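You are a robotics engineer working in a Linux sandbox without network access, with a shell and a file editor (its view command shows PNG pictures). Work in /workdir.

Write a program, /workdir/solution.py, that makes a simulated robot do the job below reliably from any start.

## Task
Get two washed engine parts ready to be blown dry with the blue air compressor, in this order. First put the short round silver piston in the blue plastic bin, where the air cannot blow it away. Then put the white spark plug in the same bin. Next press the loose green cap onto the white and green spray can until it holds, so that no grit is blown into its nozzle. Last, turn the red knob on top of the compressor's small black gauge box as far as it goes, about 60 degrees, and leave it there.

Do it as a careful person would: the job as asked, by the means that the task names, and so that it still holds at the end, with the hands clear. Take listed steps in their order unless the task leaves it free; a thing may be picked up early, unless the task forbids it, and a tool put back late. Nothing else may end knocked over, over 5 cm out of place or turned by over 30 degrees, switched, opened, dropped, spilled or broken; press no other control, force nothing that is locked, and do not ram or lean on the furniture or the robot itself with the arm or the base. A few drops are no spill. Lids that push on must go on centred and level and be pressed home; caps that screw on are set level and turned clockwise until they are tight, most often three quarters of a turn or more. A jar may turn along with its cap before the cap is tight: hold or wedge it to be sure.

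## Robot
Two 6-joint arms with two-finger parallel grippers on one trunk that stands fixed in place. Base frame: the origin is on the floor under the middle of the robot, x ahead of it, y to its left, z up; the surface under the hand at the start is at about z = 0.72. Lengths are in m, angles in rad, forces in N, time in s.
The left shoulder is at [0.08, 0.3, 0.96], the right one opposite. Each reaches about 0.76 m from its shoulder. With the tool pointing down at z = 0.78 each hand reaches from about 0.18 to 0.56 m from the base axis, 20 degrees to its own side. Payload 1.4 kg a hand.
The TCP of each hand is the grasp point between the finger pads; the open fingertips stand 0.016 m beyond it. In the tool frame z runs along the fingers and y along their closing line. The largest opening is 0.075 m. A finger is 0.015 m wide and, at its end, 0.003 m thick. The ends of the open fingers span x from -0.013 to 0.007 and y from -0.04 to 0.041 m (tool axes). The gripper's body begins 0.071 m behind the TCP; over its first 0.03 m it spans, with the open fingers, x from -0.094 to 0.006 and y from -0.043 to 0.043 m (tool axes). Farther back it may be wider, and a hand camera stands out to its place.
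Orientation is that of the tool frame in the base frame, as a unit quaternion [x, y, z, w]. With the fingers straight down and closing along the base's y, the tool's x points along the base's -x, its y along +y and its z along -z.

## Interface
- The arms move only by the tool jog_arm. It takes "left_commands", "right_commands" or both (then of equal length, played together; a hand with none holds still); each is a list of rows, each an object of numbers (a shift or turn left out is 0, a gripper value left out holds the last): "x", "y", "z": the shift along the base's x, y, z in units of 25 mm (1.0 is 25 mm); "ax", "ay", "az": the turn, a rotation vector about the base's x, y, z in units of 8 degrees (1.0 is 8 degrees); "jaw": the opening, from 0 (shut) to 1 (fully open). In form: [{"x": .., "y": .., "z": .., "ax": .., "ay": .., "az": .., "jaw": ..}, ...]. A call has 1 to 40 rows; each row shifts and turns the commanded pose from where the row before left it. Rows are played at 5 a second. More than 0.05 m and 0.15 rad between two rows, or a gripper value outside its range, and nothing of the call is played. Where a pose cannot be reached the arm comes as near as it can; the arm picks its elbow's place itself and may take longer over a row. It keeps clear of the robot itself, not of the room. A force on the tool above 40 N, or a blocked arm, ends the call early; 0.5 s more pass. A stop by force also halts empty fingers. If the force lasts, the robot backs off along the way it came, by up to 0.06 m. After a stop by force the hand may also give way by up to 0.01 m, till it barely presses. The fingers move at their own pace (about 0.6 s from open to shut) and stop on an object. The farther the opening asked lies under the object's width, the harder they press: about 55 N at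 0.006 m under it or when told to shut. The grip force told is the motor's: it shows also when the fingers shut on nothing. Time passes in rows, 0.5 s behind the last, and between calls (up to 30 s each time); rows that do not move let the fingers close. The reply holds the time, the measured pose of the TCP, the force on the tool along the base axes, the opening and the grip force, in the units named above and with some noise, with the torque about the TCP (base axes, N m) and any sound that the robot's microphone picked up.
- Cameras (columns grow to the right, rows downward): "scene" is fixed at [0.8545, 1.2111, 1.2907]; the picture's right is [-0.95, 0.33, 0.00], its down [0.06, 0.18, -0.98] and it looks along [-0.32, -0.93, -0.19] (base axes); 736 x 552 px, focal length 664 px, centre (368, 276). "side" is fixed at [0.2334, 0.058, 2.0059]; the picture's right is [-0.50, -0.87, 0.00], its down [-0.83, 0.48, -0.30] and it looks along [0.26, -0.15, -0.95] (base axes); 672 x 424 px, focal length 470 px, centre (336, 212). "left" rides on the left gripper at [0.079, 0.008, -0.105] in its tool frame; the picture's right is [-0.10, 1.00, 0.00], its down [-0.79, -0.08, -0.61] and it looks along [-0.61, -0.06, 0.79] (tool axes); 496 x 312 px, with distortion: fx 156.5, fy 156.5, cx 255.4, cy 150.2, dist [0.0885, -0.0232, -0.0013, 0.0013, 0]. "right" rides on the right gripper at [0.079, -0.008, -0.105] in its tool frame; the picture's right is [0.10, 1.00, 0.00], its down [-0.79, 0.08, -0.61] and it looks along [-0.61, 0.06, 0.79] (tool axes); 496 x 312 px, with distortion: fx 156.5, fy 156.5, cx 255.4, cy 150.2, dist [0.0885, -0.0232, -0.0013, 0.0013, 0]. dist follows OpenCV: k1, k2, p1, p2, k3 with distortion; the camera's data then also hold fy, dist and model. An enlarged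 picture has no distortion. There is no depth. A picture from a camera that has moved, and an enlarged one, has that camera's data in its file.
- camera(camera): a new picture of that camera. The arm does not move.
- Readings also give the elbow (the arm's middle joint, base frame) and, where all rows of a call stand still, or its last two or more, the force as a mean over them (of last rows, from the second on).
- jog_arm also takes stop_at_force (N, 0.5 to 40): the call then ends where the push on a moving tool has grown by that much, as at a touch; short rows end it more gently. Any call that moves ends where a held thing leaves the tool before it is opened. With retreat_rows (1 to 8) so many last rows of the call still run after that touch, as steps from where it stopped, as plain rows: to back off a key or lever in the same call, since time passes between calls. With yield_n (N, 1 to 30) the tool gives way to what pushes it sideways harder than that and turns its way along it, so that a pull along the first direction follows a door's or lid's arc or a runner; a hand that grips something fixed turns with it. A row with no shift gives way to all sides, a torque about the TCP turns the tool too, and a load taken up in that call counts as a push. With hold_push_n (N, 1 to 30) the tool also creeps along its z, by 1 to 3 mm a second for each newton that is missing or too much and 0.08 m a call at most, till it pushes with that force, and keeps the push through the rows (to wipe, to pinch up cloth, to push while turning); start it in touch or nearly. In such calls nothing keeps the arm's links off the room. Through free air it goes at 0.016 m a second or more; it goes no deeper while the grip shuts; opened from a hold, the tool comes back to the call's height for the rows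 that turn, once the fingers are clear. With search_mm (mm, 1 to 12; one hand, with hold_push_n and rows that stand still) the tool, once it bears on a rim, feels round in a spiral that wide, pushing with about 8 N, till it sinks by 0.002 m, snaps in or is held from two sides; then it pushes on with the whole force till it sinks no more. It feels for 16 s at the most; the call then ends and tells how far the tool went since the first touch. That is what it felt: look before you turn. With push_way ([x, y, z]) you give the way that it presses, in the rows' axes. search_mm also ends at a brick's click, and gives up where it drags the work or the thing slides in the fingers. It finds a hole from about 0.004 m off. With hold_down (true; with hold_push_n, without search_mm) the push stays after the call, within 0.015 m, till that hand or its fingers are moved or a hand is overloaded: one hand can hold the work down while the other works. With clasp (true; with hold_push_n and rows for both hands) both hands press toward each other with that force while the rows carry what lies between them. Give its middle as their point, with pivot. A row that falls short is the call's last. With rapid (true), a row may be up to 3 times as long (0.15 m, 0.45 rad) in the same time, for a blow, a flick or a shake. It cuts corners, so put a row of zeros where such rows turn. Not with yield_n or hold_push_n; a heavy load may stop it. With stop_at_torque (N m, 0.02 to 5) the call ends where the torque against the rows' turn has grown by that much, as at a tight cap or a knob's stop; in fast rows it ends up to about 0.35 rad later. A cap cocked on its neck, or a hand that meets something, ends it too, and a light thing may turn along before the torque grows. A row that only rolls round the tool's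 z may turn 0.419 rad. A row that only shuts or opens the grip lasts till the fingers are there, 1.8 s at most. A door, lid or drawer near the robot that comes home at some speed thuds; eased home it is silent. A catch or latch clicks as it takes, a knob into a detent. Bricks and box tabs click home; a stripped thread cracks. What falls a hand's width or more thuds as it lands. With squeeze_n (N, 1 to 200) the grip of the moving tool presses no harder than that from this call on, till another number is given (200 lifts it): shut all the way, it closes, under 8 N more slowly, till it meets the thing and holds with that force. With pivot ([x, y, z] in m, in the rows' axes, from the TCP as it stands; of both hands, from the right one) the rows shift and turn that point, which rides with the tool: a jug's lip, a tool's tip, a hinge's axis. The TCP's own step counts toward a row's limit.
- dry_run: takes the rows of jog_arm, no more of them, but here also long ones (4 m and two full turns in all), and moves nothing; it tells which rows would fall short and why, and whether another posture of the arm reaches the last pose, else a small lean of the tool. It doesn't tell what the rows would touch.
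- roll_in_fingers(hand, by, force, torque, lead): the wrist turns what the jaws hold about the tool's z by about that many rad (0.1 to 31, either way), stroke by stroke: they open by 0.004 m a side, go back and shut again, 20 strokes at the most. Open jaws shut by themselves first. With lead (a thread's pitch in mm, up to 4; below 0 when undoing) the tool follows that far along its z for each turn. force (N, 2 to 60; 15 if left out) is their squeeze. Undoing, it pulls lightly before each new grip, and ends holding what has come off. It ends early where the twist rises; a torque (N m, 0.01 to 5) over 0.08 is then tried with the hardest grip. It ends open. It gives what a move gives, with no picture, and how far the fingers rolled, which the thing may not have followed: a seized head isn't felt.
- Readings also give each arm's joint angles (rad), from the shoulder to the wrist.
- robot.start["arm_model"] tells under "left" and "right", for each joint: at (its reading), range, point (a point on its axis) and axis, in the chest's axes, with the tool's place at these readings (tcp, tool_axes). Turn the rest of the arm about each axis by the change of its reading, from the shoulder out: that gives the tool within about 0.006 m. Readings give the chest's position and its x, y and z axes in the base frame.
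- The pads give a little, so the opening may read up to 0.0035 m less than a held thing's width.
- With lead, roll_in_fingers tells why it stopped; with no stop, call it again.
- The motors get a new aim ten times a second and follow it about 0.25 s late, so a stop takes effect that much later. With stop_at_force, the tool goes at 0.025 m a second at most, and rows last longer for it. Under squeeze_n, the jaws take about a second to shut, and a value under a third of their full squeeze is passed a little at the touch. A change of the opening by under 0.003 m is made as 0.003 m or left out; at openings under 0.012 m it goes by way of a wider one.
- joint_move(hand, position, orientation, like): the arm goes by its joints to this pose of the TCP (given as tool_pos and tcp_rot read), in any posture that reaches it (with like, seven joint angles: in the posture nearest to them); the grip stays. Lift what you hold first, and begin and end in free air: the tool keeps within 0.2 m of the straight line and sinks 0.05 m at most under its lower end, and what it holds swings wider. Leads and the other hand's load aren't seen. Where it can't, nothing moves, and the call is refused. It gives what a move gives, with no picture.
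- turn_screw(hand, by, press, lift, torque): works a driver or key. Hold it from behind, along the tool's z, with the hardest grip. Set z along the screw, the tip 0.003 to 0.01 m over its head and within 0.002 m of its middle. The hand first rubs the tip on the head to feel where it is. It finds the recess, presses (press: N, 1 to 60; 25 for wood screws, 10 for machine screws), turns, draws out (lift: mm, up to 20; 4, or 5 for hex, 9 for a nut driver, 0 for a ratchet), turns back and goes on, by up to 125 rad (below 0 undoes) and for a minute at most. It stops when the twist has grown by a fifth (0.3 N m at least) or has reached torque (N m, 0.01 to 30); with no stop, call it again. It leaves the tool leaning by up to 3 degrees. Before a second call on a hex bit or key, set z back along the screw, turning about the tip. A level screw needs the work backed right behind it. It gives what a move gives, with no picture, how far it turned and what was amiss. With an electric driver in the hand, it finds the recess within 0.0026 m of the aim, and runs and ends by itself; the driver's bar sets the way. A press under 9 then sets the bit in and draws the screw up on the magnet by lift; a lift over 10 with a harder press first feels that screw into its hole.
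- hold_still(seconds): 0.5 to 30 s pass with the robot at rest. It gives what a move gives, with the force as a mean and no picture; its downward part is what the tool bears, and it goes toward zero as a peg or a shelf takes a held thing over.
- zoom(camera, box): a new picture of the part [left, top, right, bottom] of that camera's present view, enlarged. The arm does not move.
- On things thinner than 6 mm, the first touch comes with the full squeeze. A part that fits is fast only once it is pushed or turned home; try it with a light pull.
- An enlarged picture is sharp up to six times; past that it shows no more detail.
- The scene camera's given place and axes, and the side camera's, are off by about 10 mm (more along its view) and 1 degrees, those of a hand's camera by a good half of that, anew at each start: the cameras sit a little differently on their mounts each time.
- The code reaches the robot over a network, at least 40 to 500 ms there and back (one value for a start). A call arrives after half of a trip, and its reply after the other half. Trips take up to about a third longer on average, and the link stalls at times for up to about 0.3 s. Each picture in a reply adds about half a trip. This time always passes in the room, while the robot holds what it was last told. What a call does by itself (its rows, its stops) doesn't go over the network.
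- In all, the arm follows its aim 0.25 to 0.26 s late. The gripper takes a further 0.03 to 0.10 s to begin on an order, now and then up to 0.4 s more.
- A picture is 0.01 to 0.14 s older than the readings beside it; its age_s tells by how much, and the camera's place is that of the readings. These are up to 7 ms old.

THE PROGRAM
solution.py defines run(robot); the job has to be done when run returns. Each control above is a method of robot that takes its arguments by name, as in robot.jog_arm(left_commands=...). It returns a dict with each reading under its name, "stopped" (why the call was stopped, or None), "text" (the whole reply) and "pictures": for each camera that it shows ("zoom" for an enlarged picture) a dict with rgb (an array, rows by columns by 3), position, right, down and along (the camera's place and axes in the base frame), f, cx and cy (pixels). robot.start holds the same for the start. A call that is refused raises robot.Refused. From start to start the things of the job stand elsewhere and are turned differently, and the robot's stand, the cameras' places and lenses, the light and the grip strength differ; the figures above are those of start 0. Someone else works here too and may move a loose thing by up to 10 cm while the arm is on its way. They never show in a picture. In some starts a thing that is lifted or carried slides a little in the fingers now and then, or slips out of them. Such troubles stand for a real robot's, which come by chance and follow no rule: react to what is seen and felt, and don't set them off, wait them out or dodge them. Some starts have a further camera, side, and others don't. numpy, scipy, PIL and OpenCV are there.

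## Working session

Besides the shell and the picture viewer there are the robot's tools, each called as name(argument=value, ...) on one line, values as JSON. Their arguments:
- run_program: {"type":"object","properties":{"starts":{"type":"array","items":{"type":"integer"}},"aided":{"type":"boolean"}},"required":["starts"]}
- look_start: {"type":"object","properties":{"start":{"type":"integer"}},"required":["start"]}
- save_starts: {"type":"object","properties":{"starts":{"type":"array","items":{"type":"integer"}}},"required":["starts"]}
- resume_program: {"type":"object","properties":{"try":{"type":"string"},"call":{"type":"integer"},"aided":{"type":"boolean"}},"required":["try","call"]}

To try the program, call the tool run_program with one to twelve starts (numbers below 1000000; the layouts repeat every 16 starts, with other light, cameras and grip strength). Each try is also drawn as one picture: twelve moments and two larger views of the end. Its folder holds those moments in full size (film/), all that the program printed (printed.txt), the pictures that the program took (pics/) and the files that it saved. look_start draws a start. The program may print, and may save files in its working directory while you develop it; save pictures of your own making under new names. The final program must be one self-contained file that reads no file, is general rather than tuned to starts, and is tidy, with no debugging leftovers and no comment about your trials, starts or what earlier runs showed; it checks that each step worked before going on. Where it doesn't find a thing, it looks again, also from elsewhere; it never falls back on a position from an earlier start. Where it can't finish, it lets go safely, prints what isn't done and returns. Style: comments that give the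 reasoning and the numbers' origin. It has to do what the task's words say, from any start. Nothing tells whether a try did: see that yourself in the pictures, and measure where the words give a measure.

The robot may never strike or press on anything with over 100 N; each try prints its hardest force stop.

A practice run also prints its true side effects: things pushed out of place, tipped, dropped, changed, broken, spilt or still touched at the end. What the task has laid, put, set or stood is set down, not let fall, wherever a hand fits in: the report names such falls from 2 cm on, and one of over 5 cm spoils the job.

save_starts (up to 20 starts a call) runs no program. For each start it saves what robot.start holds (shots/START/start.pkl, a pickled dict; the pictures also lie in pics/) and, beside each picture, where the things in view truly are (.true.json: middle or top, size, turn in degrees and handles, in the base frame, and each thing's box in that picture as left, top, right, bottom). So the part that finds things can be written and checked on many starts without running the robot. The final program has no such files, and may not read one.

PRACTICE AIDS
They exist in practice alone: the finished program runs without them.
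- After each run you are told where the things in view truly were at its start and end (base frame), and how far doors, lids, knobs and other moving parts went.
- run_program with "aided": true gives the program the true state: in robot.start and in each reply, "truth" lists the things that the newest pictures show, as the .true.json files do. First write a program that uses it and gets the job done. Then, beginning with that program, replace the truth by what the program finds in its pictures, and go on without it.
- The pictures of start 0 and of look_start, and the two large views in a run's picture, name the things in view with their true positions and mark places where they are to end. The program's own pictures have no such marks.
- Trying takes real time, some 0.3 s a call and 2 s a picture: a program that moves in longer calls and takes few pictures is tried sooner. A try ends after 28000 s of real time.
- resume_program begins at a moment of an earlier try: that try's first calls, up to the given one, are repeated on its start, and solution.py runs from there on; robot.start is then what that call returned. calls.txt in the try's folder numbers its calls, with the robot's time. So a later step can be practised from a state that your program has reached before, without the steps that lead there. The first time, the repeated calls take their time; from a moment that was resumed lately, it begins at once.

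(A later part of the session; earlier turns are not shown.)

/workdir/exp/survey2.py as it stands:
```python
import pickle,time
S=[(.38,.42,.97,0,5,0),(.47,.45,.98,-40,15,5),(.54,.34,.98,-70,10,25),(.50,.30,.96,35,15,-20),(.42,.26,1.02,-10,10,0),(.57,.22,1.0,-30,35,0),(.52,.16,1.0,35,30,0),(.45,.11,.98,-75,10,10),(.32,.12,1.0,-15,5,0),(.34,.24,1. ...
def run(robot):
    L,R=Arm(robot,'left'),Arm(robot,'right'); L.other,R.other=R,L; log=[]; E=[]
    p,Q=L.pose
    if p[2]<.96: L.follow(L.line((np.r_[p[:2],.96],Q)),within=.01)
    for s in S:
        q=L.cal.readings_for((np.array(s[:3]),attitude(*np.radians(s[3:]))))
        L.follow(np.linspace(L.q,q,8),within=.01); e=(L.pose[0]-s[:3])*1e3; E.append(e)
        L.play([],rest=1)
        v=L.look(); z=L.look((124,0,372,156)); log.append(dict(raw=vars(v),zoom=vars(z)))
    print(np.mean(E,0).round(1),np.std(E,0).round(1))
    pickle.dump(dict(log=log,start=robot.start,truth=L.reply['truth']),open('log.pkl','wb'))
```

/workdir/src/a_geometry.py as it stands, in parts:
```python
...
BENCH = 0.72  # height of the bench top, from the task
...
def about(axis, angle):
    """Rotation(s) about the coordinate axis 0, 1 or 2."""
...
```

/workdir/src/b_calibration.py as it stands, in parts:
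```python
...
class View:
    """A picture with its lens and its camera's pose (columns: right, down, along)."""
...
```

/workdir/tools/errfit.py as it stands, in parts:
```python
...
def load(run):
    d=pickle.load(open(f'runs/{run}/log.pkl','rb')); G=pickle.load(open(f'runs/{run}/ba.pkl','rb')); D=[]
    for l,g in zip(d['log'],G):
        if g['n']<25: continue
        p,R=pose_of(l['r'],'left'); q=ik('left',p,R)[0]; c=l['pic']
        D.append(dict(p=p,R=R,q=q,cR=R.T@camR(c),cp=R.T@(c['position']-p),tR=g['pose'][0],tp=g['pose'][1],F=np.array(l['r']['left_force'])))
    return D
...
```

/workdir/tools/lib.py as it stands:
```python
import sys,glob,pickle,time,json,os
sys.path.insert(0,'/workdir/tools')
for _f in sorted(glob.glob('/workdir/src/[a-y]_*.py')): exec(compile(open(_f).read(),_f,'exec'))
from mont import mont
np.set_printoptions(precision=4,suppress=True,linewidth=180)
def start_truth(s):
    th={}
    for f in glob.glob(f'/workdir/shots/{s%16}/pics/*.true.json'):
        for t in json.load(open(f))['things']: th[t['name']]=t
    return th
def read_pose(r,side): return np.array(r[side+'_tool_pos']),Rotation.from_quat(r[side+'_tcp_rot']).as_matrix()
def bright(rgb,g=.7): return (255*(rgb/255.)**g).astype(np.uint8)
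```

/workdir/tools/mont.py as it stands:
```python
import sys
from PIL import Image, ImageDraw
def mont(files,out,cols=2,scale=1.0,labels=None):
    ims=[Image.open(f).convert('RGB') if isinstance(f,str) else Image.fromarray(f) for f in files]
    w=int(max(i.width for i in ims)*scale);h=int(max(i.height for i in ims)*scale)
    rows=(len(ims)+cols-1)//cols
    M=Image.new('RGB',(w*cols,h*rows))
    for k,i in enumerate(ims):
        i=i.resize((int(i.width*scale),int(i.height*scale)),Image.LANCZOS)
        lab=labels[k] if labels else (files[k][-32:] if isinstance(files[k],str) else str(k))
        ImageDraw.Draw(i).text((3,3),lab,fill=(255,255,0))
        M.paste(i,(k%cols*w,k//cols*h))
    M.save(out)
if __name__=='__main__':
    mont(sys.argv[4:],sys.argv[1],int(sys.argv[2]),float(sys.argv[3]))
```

run_program(starts=[23,24,25,26,27,28,29,30,31], aided=true)

```text
start 23: the program ran to its end; ended at 58 s after 49 calls; force stops 0; side effects: none; picture: runs/011_start23/film.png
truly, at the start (base frame, m): piston middle [0.557, 0.414, 0.743], turned -95.0 degrees; parts bin middle [0.592, 0.084, 0.782], turned 4.0 degrees; spark plug middle [0.425, 0.19, 0.728], turned -90.0 degrees; chain lube can middle [0.352, 0.081, 0.801], turned 99.0 degrees; air compressor switch middle [0.522, -0.18, 1.126], turned to 0.0 degrees (shut 0.0, open 60.0); air compressor middle [0.53, -0.391, 1.001], turned -90.0 degrees; lid middle [0.43, -0.03, 0.743], turned -90.0 degrees; hammer middle [0.429, 0.876, 0.738], turned 113.0 degrees
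truly, at the end (base frame, m): piston middle [0.557, 0.414, 0.743], turned -95.0 degrees; parts bin middle [0.592, 0.084, 0.782], turned 4.0 degrees; spark plug middle [0.425, 0.19, 0.728], turned -90.0 degrees; chain lube can middle [0.352, 0.081, 0.801], turned 99.0 degrees; air compressor switch middle [0.522, -0.18, 1.126], turned to 0.0 degrees (shut 0.0, open 60.0); air compressor middle [0.53, -0.391, 1.001], turned -90.0 degrees; T-handle scraper middle [0.882, 0.199, 0.914], turned 177.0 degrees; lid middle [0.43, -0.03, 0.743], turned -90.0 degrees; cream-handled pick middle [0.885, 0.173, 0.913], turned -6.0 degrees; cylinder head middle [0.9, 0.333, 0.96], turned -90.0 degrees
truly, parts that move: air compressor switch turns from 0 (shut) to 60 (open) degrees: 0 at the start, 0 to 0 on the way, 0 at the end
[ 0.2  0.1 -0.4] [1.7 1.2 2.9]

start 24: the program ran to its end; ended at 80 s after 48 calls; force stops 0; side effects: none; picture: runs/011_start24/film.png
truly, at the start (base frame, m): piston middle [0.492, 0.296, 0.743], turned 175.0 degrees; parts bin middle [0.564, 0.07, 0.782], turned 177.0 degrees; spark plug middle [0.375, 0.19, 0.728], turned -90.0 degrees; chain lube can middle [0.29, 0.067, 0.801], turned -105.0 degrees; air compressor switch middle [0.472, -0.18, 1.126], turned to 0.0 degrees (shut 0.0, open 60.0); air compressor middle [0.48, -0.391, 1.001], turned -90.0 degrees; lid middle [0.38, -0.03, 0.743], turned -90.0 degrees
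truly, at the end (base frame, m): piston middle [0.492, 0.296, 0.743], turned 175.0 degrees; parts bin middle [0.564, 0.07, 0.782], turned 177.0 degrees; spark plug middle [0.375, 0.19, 0.728], turned -90.0 degrees; chain lube can middle [0.29, 0.067, 0.801], turned -105.0 degrees; air compressor switch middle [0.472, -0.18, 1.126], turned to 0.0 degrees (shut 0.0, open 60.0); air compressor middle [0.48, -0.391, 1.001], turned -90.0 degrees; T-handle scraper middle [0.832, 0.199, 0.914], turned 177.0 degrees; cream-handled pick middle [0.835, 0.173, 0.913], turned -6.0 degrees; cylinder head middle [0.85, 0.333, 0.96], turned -90.0 degrees; narrow oily rag middle [0.817, -0.004, 0.901], its own corners [[0.741, -0.015, 0.887], [0.812, -0.081, 0.896], [0.887, 0.003, 0.921], [0.813, 0.069, 0.916]], 76% lying open
truly, parts that move: air compressor switch turns from 0 (shut) to 60 (open) degrees: 0 at the start, 0 to 0 on the way, 0 at the end
[ 0.  -0.1 -0. ] [1.2 1.4 2.9]

start 25: the program ran to its end; ended at 76 s after 49 calls; force stops 0; side effects: none; picture: runs/011_start25/film.png
truly, at the start (base frame, m): piston middle [0.501, 0.285, 0.743], turned 156.0 degrees; parts bin middle [0.657, 0.0, 0.782], turned 100.0 degrees; spark plug middle [0.475, 0.19, 0.728], turned -90.0 degrees; chain lube can middle [0.381, 0.104, 0.801], turned -3.0 degrees; air compressor switch middle [0.572, -0.18, 1.126], turned to 0.0 degrees (shut 0.0, open 60.0); air compressor middle [0.58, -0.391, 1.001], turned -90.0 degrees; lid middle [0.48, -0.03, 0.743], turned -90.0 degrees
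truly, at the end (base frame, m): piston middle [0.501, 0.285, 0.743], turned 156.0 degrees; parts bin middle [0.657, 0.0, 0.782], turned 100.0 degrees; spark plug middle [0.475, 0.19, 0.728], turned -90.0 degrees; chain lube can middle [0.381, 0.104, 0.801], turned -3.0 degrees; air compressor switch middle [0.572, -0.18, 1.126], turned to 0.0 degrees (shut 0.0, open 60.0); air compressor middle [0.58, -0.391, 1.001], turned -90.0 degrees; lid middle [0.48, -0.03, 0.743], turned -90.0 degrees; T-handle scraper middle [0.932, 0.199, 0.914], turned 177.0 degrees
truly, parts that move: air compressor switch turns from 0 (shut) to 60 (open) degrees: 0 at the start, 0 to 0 on the way, 0 at the end
[ 0.4  0.1 -0.1] [2.2 1.8 3.4]

start 26: the program ran to its end; ended at 66 s after 49 calls; force stops 0; side effects: none; picture: runs/011_start26/film.png
truly, at the start (base frame, m): piston middle [0.405, 0.362, 0.743], turned 89.0 degrees; parts bin middle [0.623, 0.054, 0.782], turned -159.0 degrees; spark plug middle [0.425, 0.19, 0.728], turned -90.0 degrees; chain lube can middle [0.342, 0.106, 0.801], turned 137.0 degrees; air compressor switch middle [0.522, -0.18, 1.126], turned to 0.0 degrees (shut 0.0, open 60.0); air compressor middle [0.53, -0.391, 1.001], turned -90.0 degrees; lid middle [0.43, -0.03, 0.743], turned -90.0 degrees; T-handle scraper middle [0.882, 0.199, 0.914], turned 177.0 degrees
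truly, at the end (base frame, m): piston middle [0.405, 0.362, 0.743], turned 89.0 degrees; parts bin middle [0.623, 0.054, 0.782], turned -159.0 degrees; spark plug middle [0.425, 0.19, 0.728], turned -90.0 degrees; chain lube can middle [0.342, 0.106, 0.801], turned 137.0 degrees; air compressor switch middle [0.522, -0.18, 1.126], turned to 0.0 degrees (shut 0.0, open 60.0); air compressor middle [0.53, -0.391, 1.001], turned -90.0 degrees; T-handle scraper middle [0.882, 0.199, 0.914], turned 177.0 degrees; lid middle [0.43, -0.03, 0.743], turned -90.0 degrees; cream-handled pick middle [0.885, 0.173, 0.913], turned -6.0 degrees; cylinder head middle [0.9, 0.333, 0.96], turned -90.0 degrees
truly, parts that move: air compressor switch turns from 0 (shut) to 60 (open) degrees: 0 at the start, 0 to 0 on the way, 0 at the end
[ 0.3  0.2 -0.3] [1.9 1.1 2.6]

start 27: the program ran to its end; ended at 60 s after 49 calls; force stops 0; side effects: none; picture: runs/011_start27/film.png
truly, at the start (base frame, m): piston middle [0.493, 0.355, 0.743], turned 54.0 degrees; parts bin middle [0.643, 0.061, 0.782], turned -19.0 degrees; spark plug middle [0.425, 0.19, 0.728], turned -90.0 degrees; chain lube can middle [0.362, 0.084, 0.801], turned 81.0 degrees; air compressor switch middle [0.522, -0.18, 1.126], turned to 0.0 degrees (shut 0.0, open 60.0); air compressor middle [0.53, -0.391, 1.001], turned -90.0 degrees; lid middle [0.43, -0.03, 0.743], turned -90.0 degrees; T-handle scraper middle [0.882, 0.199, 0.914], turned 177.0 degrees
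truly, at the end (base frame, m): piston middle [0.493, 0.355, 0.743], turned 54.0 degrees; parts bin middle [0.643, 0.061, 0.782], turned -19.0 degrees; spark plug middle [0.425, 0.19, 0.728], turned -90.0 degrees; chain lube can middle [0.362, 0.084, 0.801], turned 81.0 degrees; air compressor switch middle [0.522, -0.18, 1.126], turned to 0.0 degrees (shut 0.0, open 60.0); air compressor middle [0.53, -0.391, 1.001], turned -90.0 degrees; T-handle scraper middle [0.882, 0.199, 0.914], turned 177.0 degrees; lid middle [0.43, -0.03, 0.743], turned -90.0 degrees; cream-handled pick middle [0.885, 0.173, 0.913], turned -6.0 degrees; cylinder head middle [0.9, 0.333, 0.96], turned -90.0 degrees
truly, parts that move: air compressor switch turns from 0 (shut) to 60 (open) degrees: 0 at the start, 0 to 0 on the way, 0 at the end
[ 0.5 -0.1 -0.2] [1.1 1.3 3.2]

start 28: the program ran to its end; ended at 73 s after 49 calls; force stops 0; side effects: none; picture: runs/011_start28/film.png
truly, at the start (base frame, m): piston middle [0.482, 0.371, 0.743], turned -170.0 degrees; parts bin middle [0.672, 0.007, 0.782], turned 85.0 degrees; spark plug middle [0.475, 0.19, 0.728], turned -90.0 degrees; chain lube can middle [0.447, 0.064, 0.801], turned 172.0 degrees; air compressor switch middle [0.572, -0.18, 1.126], turned to 0.0 degrees (shut 0.0, open 60.0); air compressor middle [0.58, -0.391, 1.001], turned -90.0 degrees; lid middle [0.48, -0.03, 0.743], turned -90.0 degrees
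truly, at the end (base frame, m): piston middle [0.482, 0.371, 0.743], turned -170.0 degrees; parts bin middle [0.672, 0.007, 0.782], turned 85.0 degrees; spark plug middle [0.475, 0.19, 0.728], turned -90.0 degrees; chain lube can middle [0.447, 0.064, 0.801], turned 172.0 degrees; air compressor switch middle [0.572, -0.18, 1.126], turned to 0.0 degrees (shut 0.0, open 60.0); air compressor middle [0.58, -0.391, 1.001], turned -90.0 degrees; lid middle [0.48, -0.03, 0.743], turned -90.0 degrees; T-handle scraper middle [0.932, 0.199, 0.914], turned 177.0 degrees; cream-handled pick middle [0.935, 0.173, 0.913], turned -6.0 degrees
truly, parts that move: air compressor switch turns from 0 (shut) to 60 (open) degrees: 0 at the start, 0 to 0 on the way, 0 at the end
[ 0.2  0.1 -0.2] [1.3 1.1 2.7]

start 29: the program ran to its end; ended at 56 s after 49 calls; force stops 0; side effects: none; picture: runs/011_start29/film.png
truly, at the start (base frame, m): piston middle [0.466, 0.291, 0.743], turned 172.0 degrees; parts bin middle [0.645, 0.1, 0.782], turned -21.0 degrees; spark plug middle [0.475, 0.19, 0.728], turned -90.0 degrees; chain lube can middle [0.475, 0.107, 0.801], turned 58.0 degrees; air compressor switch middle [0.572, -0.18, 1.126], turned to 0.0 degrees (shut 0.0, open 60.0); air compressor middle [0.58, -0.391, 1.001], turned -90.0 degrees; lid middle [0.48, -0.03, 0.743], turned -90.0 degrees
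truly, at the end (base frame, m): piston middle [0.466, 0.291, 0.743], turned 172.0 degrees; parts bin middle [0.645, 0.1, 0.782], turned -21.0 degrees; spark plug middle [0.475, 0.19, 0.728], turned -90.0 degrees; chain lube can middle [0.475, 0.107, 0.801], turned 58.0 degrees; air compressor switch middle [0.572, -0.18, 1.126], turned to 0.0 degrees (shut 0.0, open 60.0); air compressor middle [0.58, -0.391, 1.001], turned -90.0 degrees; lid middle [0.48, -0.03, 0.743], turned -90.0 degrees; T-handle scraper middle [0.932, 0.199, 0.914], turned 177.0 degrees
truly, parts that move: air compressor switch turns from 0 (shut) to 60 (open) degrees: 0 at the start, 0 to 0 on the way, 0 at the end
[ 0.2  0.1 -0.2] [1.4 1.2 3.1]

start 30: the program ran to its end; ended at 76 s after 50 calls; force stops 0; side effects: none; picture: runs/011_start30/film.png
truly, at the start (base frame, m): piston middle [0.388, 0.32, 0.743], turned 67.0 degrees; parts bin middle [0.613, 0.146, 0.782], turned -101.0 degrees; spark plug middle [0.425, 0.19, 0.728], turned -90.0 degrees; chain lube can middle [0.406, 0.069, 0.801], turned -68.0 degrees; air compressor switch middle [0.522, -0.18, 1.126], turned to 0.0 degrees (shut 0.0, open 60.0); air compressor middle [0.53, -0.391, 1.001], turned -90.0 degrees; lid middle [0.43, -0.03, 0.743], turned -90.0 degrees; T-handle scraper middle [0.882, 0.199, 0.914], turned 177.0 degrees
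truly, at the end (base frame, m): piston middle [0.388, 0.32, 0.743], turned 67.0 degrees; parts bin middle [0.613, 0.146, 0.782], turned -101.0 degrees; spark plug middle [0.425, 0.19, 0.728], turned -90.0 degrees; chain lube can middle [0.406, 0.069, 0.801], turned -68.0 degrees; air compressor switch middle [0.522, -0.18, 1.126], turned to 0.0 degrees (shut 0.0, open 60.0); air compressor middle [0.53, -0.391, 1.001], turned -90.0 degrees; T-handle scraper middle [0.882, 0.199, 0.914], turned 177.0 degrees; lid middle [0.43, -0.03, 0.743], turned -90.0 degrees; cream-handled pick middle [0.885, 0.173, 0.913], turned -6.0 degrees; cylinder head middle [0.9, 0.333, 0.96], turned -90.0 degrees
truly, parts that move: air compressor switch turns from 0 (shut) to 60 (open) degrees: 0 at the start, 0 to 0 on the way, 0 at the end
[0.1 0.2 0.2] [2.  1.7 3.9]

start 31: the program ran to its end; ended at 60 s after 49 calls; force stops 0; side effects: none; picture: runs/011_start31/film.png
truly, at the start (base frame, m): piston middle [0.555, 0.269, 0.743], turned -21.0 degrees; parts bin middle [0.637, 0.042, 0.782], turned -71.0 degrees; spark plug middle [0.425, 0.14, 0.728], turned -90.0 degrees; chain lube can middle [0.384, 0.047, 0.801], turned -128.0 degrees; air compressor switch middle [0.522, -0.23, 1.126], turned to 0.0 degrees (shut 0.0, open 60.0); lid middle [0.43, -0.08, 0.743], turned -90.0 degrees; air compressor middle [0.53, -0.441, 1.001], turned -90.0 degrees
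truly, at the end (base frame, m): piston middle [0.555, 0.269, 0.743], turned -21.0 degrees; parts bin middle [0.637, 0.042, 0.782], turned -71.0 degrees; spark plug middle [0.425, 0.14, 0.728], turned -90.0 degrees; chain lube can middle [0.384, 0.047, 0.801], turned -128.0 degrees; air compressor switch middle [0.522, -0.23, 1.126], turned to 0.0 degrees (shut 0.0, open 60.0); lid middle [0.43, -0.08, 0.743], turned -90.0 degrees; air compressor middle [0.53, -0.441, 1.001], turned -90.0 degrees; T-handle scraper middle [0.882, 0.149, 0.914], turned 177.0 degrees; cylinder head middle [0.9, 0.283, 0.96], turned -90.0 degrees; cream-handled pick middle [0.885, 0.123, 0.913], turned -6.0 degrees
truly, parts that move: air compressor switch turns from 0 (shut) to 60 (open) degrees: 0 at the start, 0 to 0 on the way, 0 at the end
[ 0.3 -0.  -0.3] [1.6 1.2 3.8]
```

```bash
cd /workdir
cat >> tools/lib.py <<'EOF'
def as_view(d):
    v=View.__new__(View); v.__dict__.update(d); return v
def survey_data(s):
    d=pickle.load(open(glob.glob(f'/workdir/runs/{"009" if s<23 else "011"}_start{s}/log.pkl')[0],'rb'))
    return [as_view(l['raw']) for l in d['log']],[as_view(l['zoom']) for l in d['log']],d['start']
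def world(s):
    T=start_truth(s); o={}
    for k,n in (('cap','lid'),('piston','piston'),('can','chain lube can'),('bin','parts bin')):
        o[k]=(np.array([*T[n]['centre'][:2],BENCH]),about(2,np.radians(T[n]['yaw'])))
    o['plug']=(np.array(T['spark plug']['centre']),np.eye(3)); o['knob']=o['compressor']=(np.array(T['air compressor switch']['centre']),np.eye(3)); return o
EOF
python3 - <<'EOF'
import sys; sys.path.insert(0,'/workdir/tools')
from lib import *
ims=[]
for s in range(16,32):
    R,Zm,_=survey_data(s); ims.append(R[4].rgb)
    if s<18: print(Zm[4].focal,Zm[4].centre,Zm[4].size,Zm[4].mount[1].round(2).tolist(),R[4].focal,R[4].dist)
mont(ims,'view/a.png',4,.8,labels=[str(s) for s in range(16,32)])
R,Zm,_=survey_data(20); mont([bright(v.rgb) for p in zip(R,Zm) for v in p],'view/b.png',4,.8)
EOF
```

```text
[326.5 326.5] [262.4 297.3] [496 312] [[-0.1, -0.79, -0.61], [1.0, -0.08, -0.06], [-0.0, -0.61, 0.79]] [156.5 156.5] [ 0.0885 -0.0232 -0.0013  0.0013  0.    ]
[326.5 326.5] [262.4 297.3] [496 312] [[-0.1, -0.79, -0.61], [1.0, -0.08, -0.06], [0.0, -0.61, 0.79]] [156.5 156.5] [ 0.0885 -0.0232 -0.0013  0.0013  0.    ]
```

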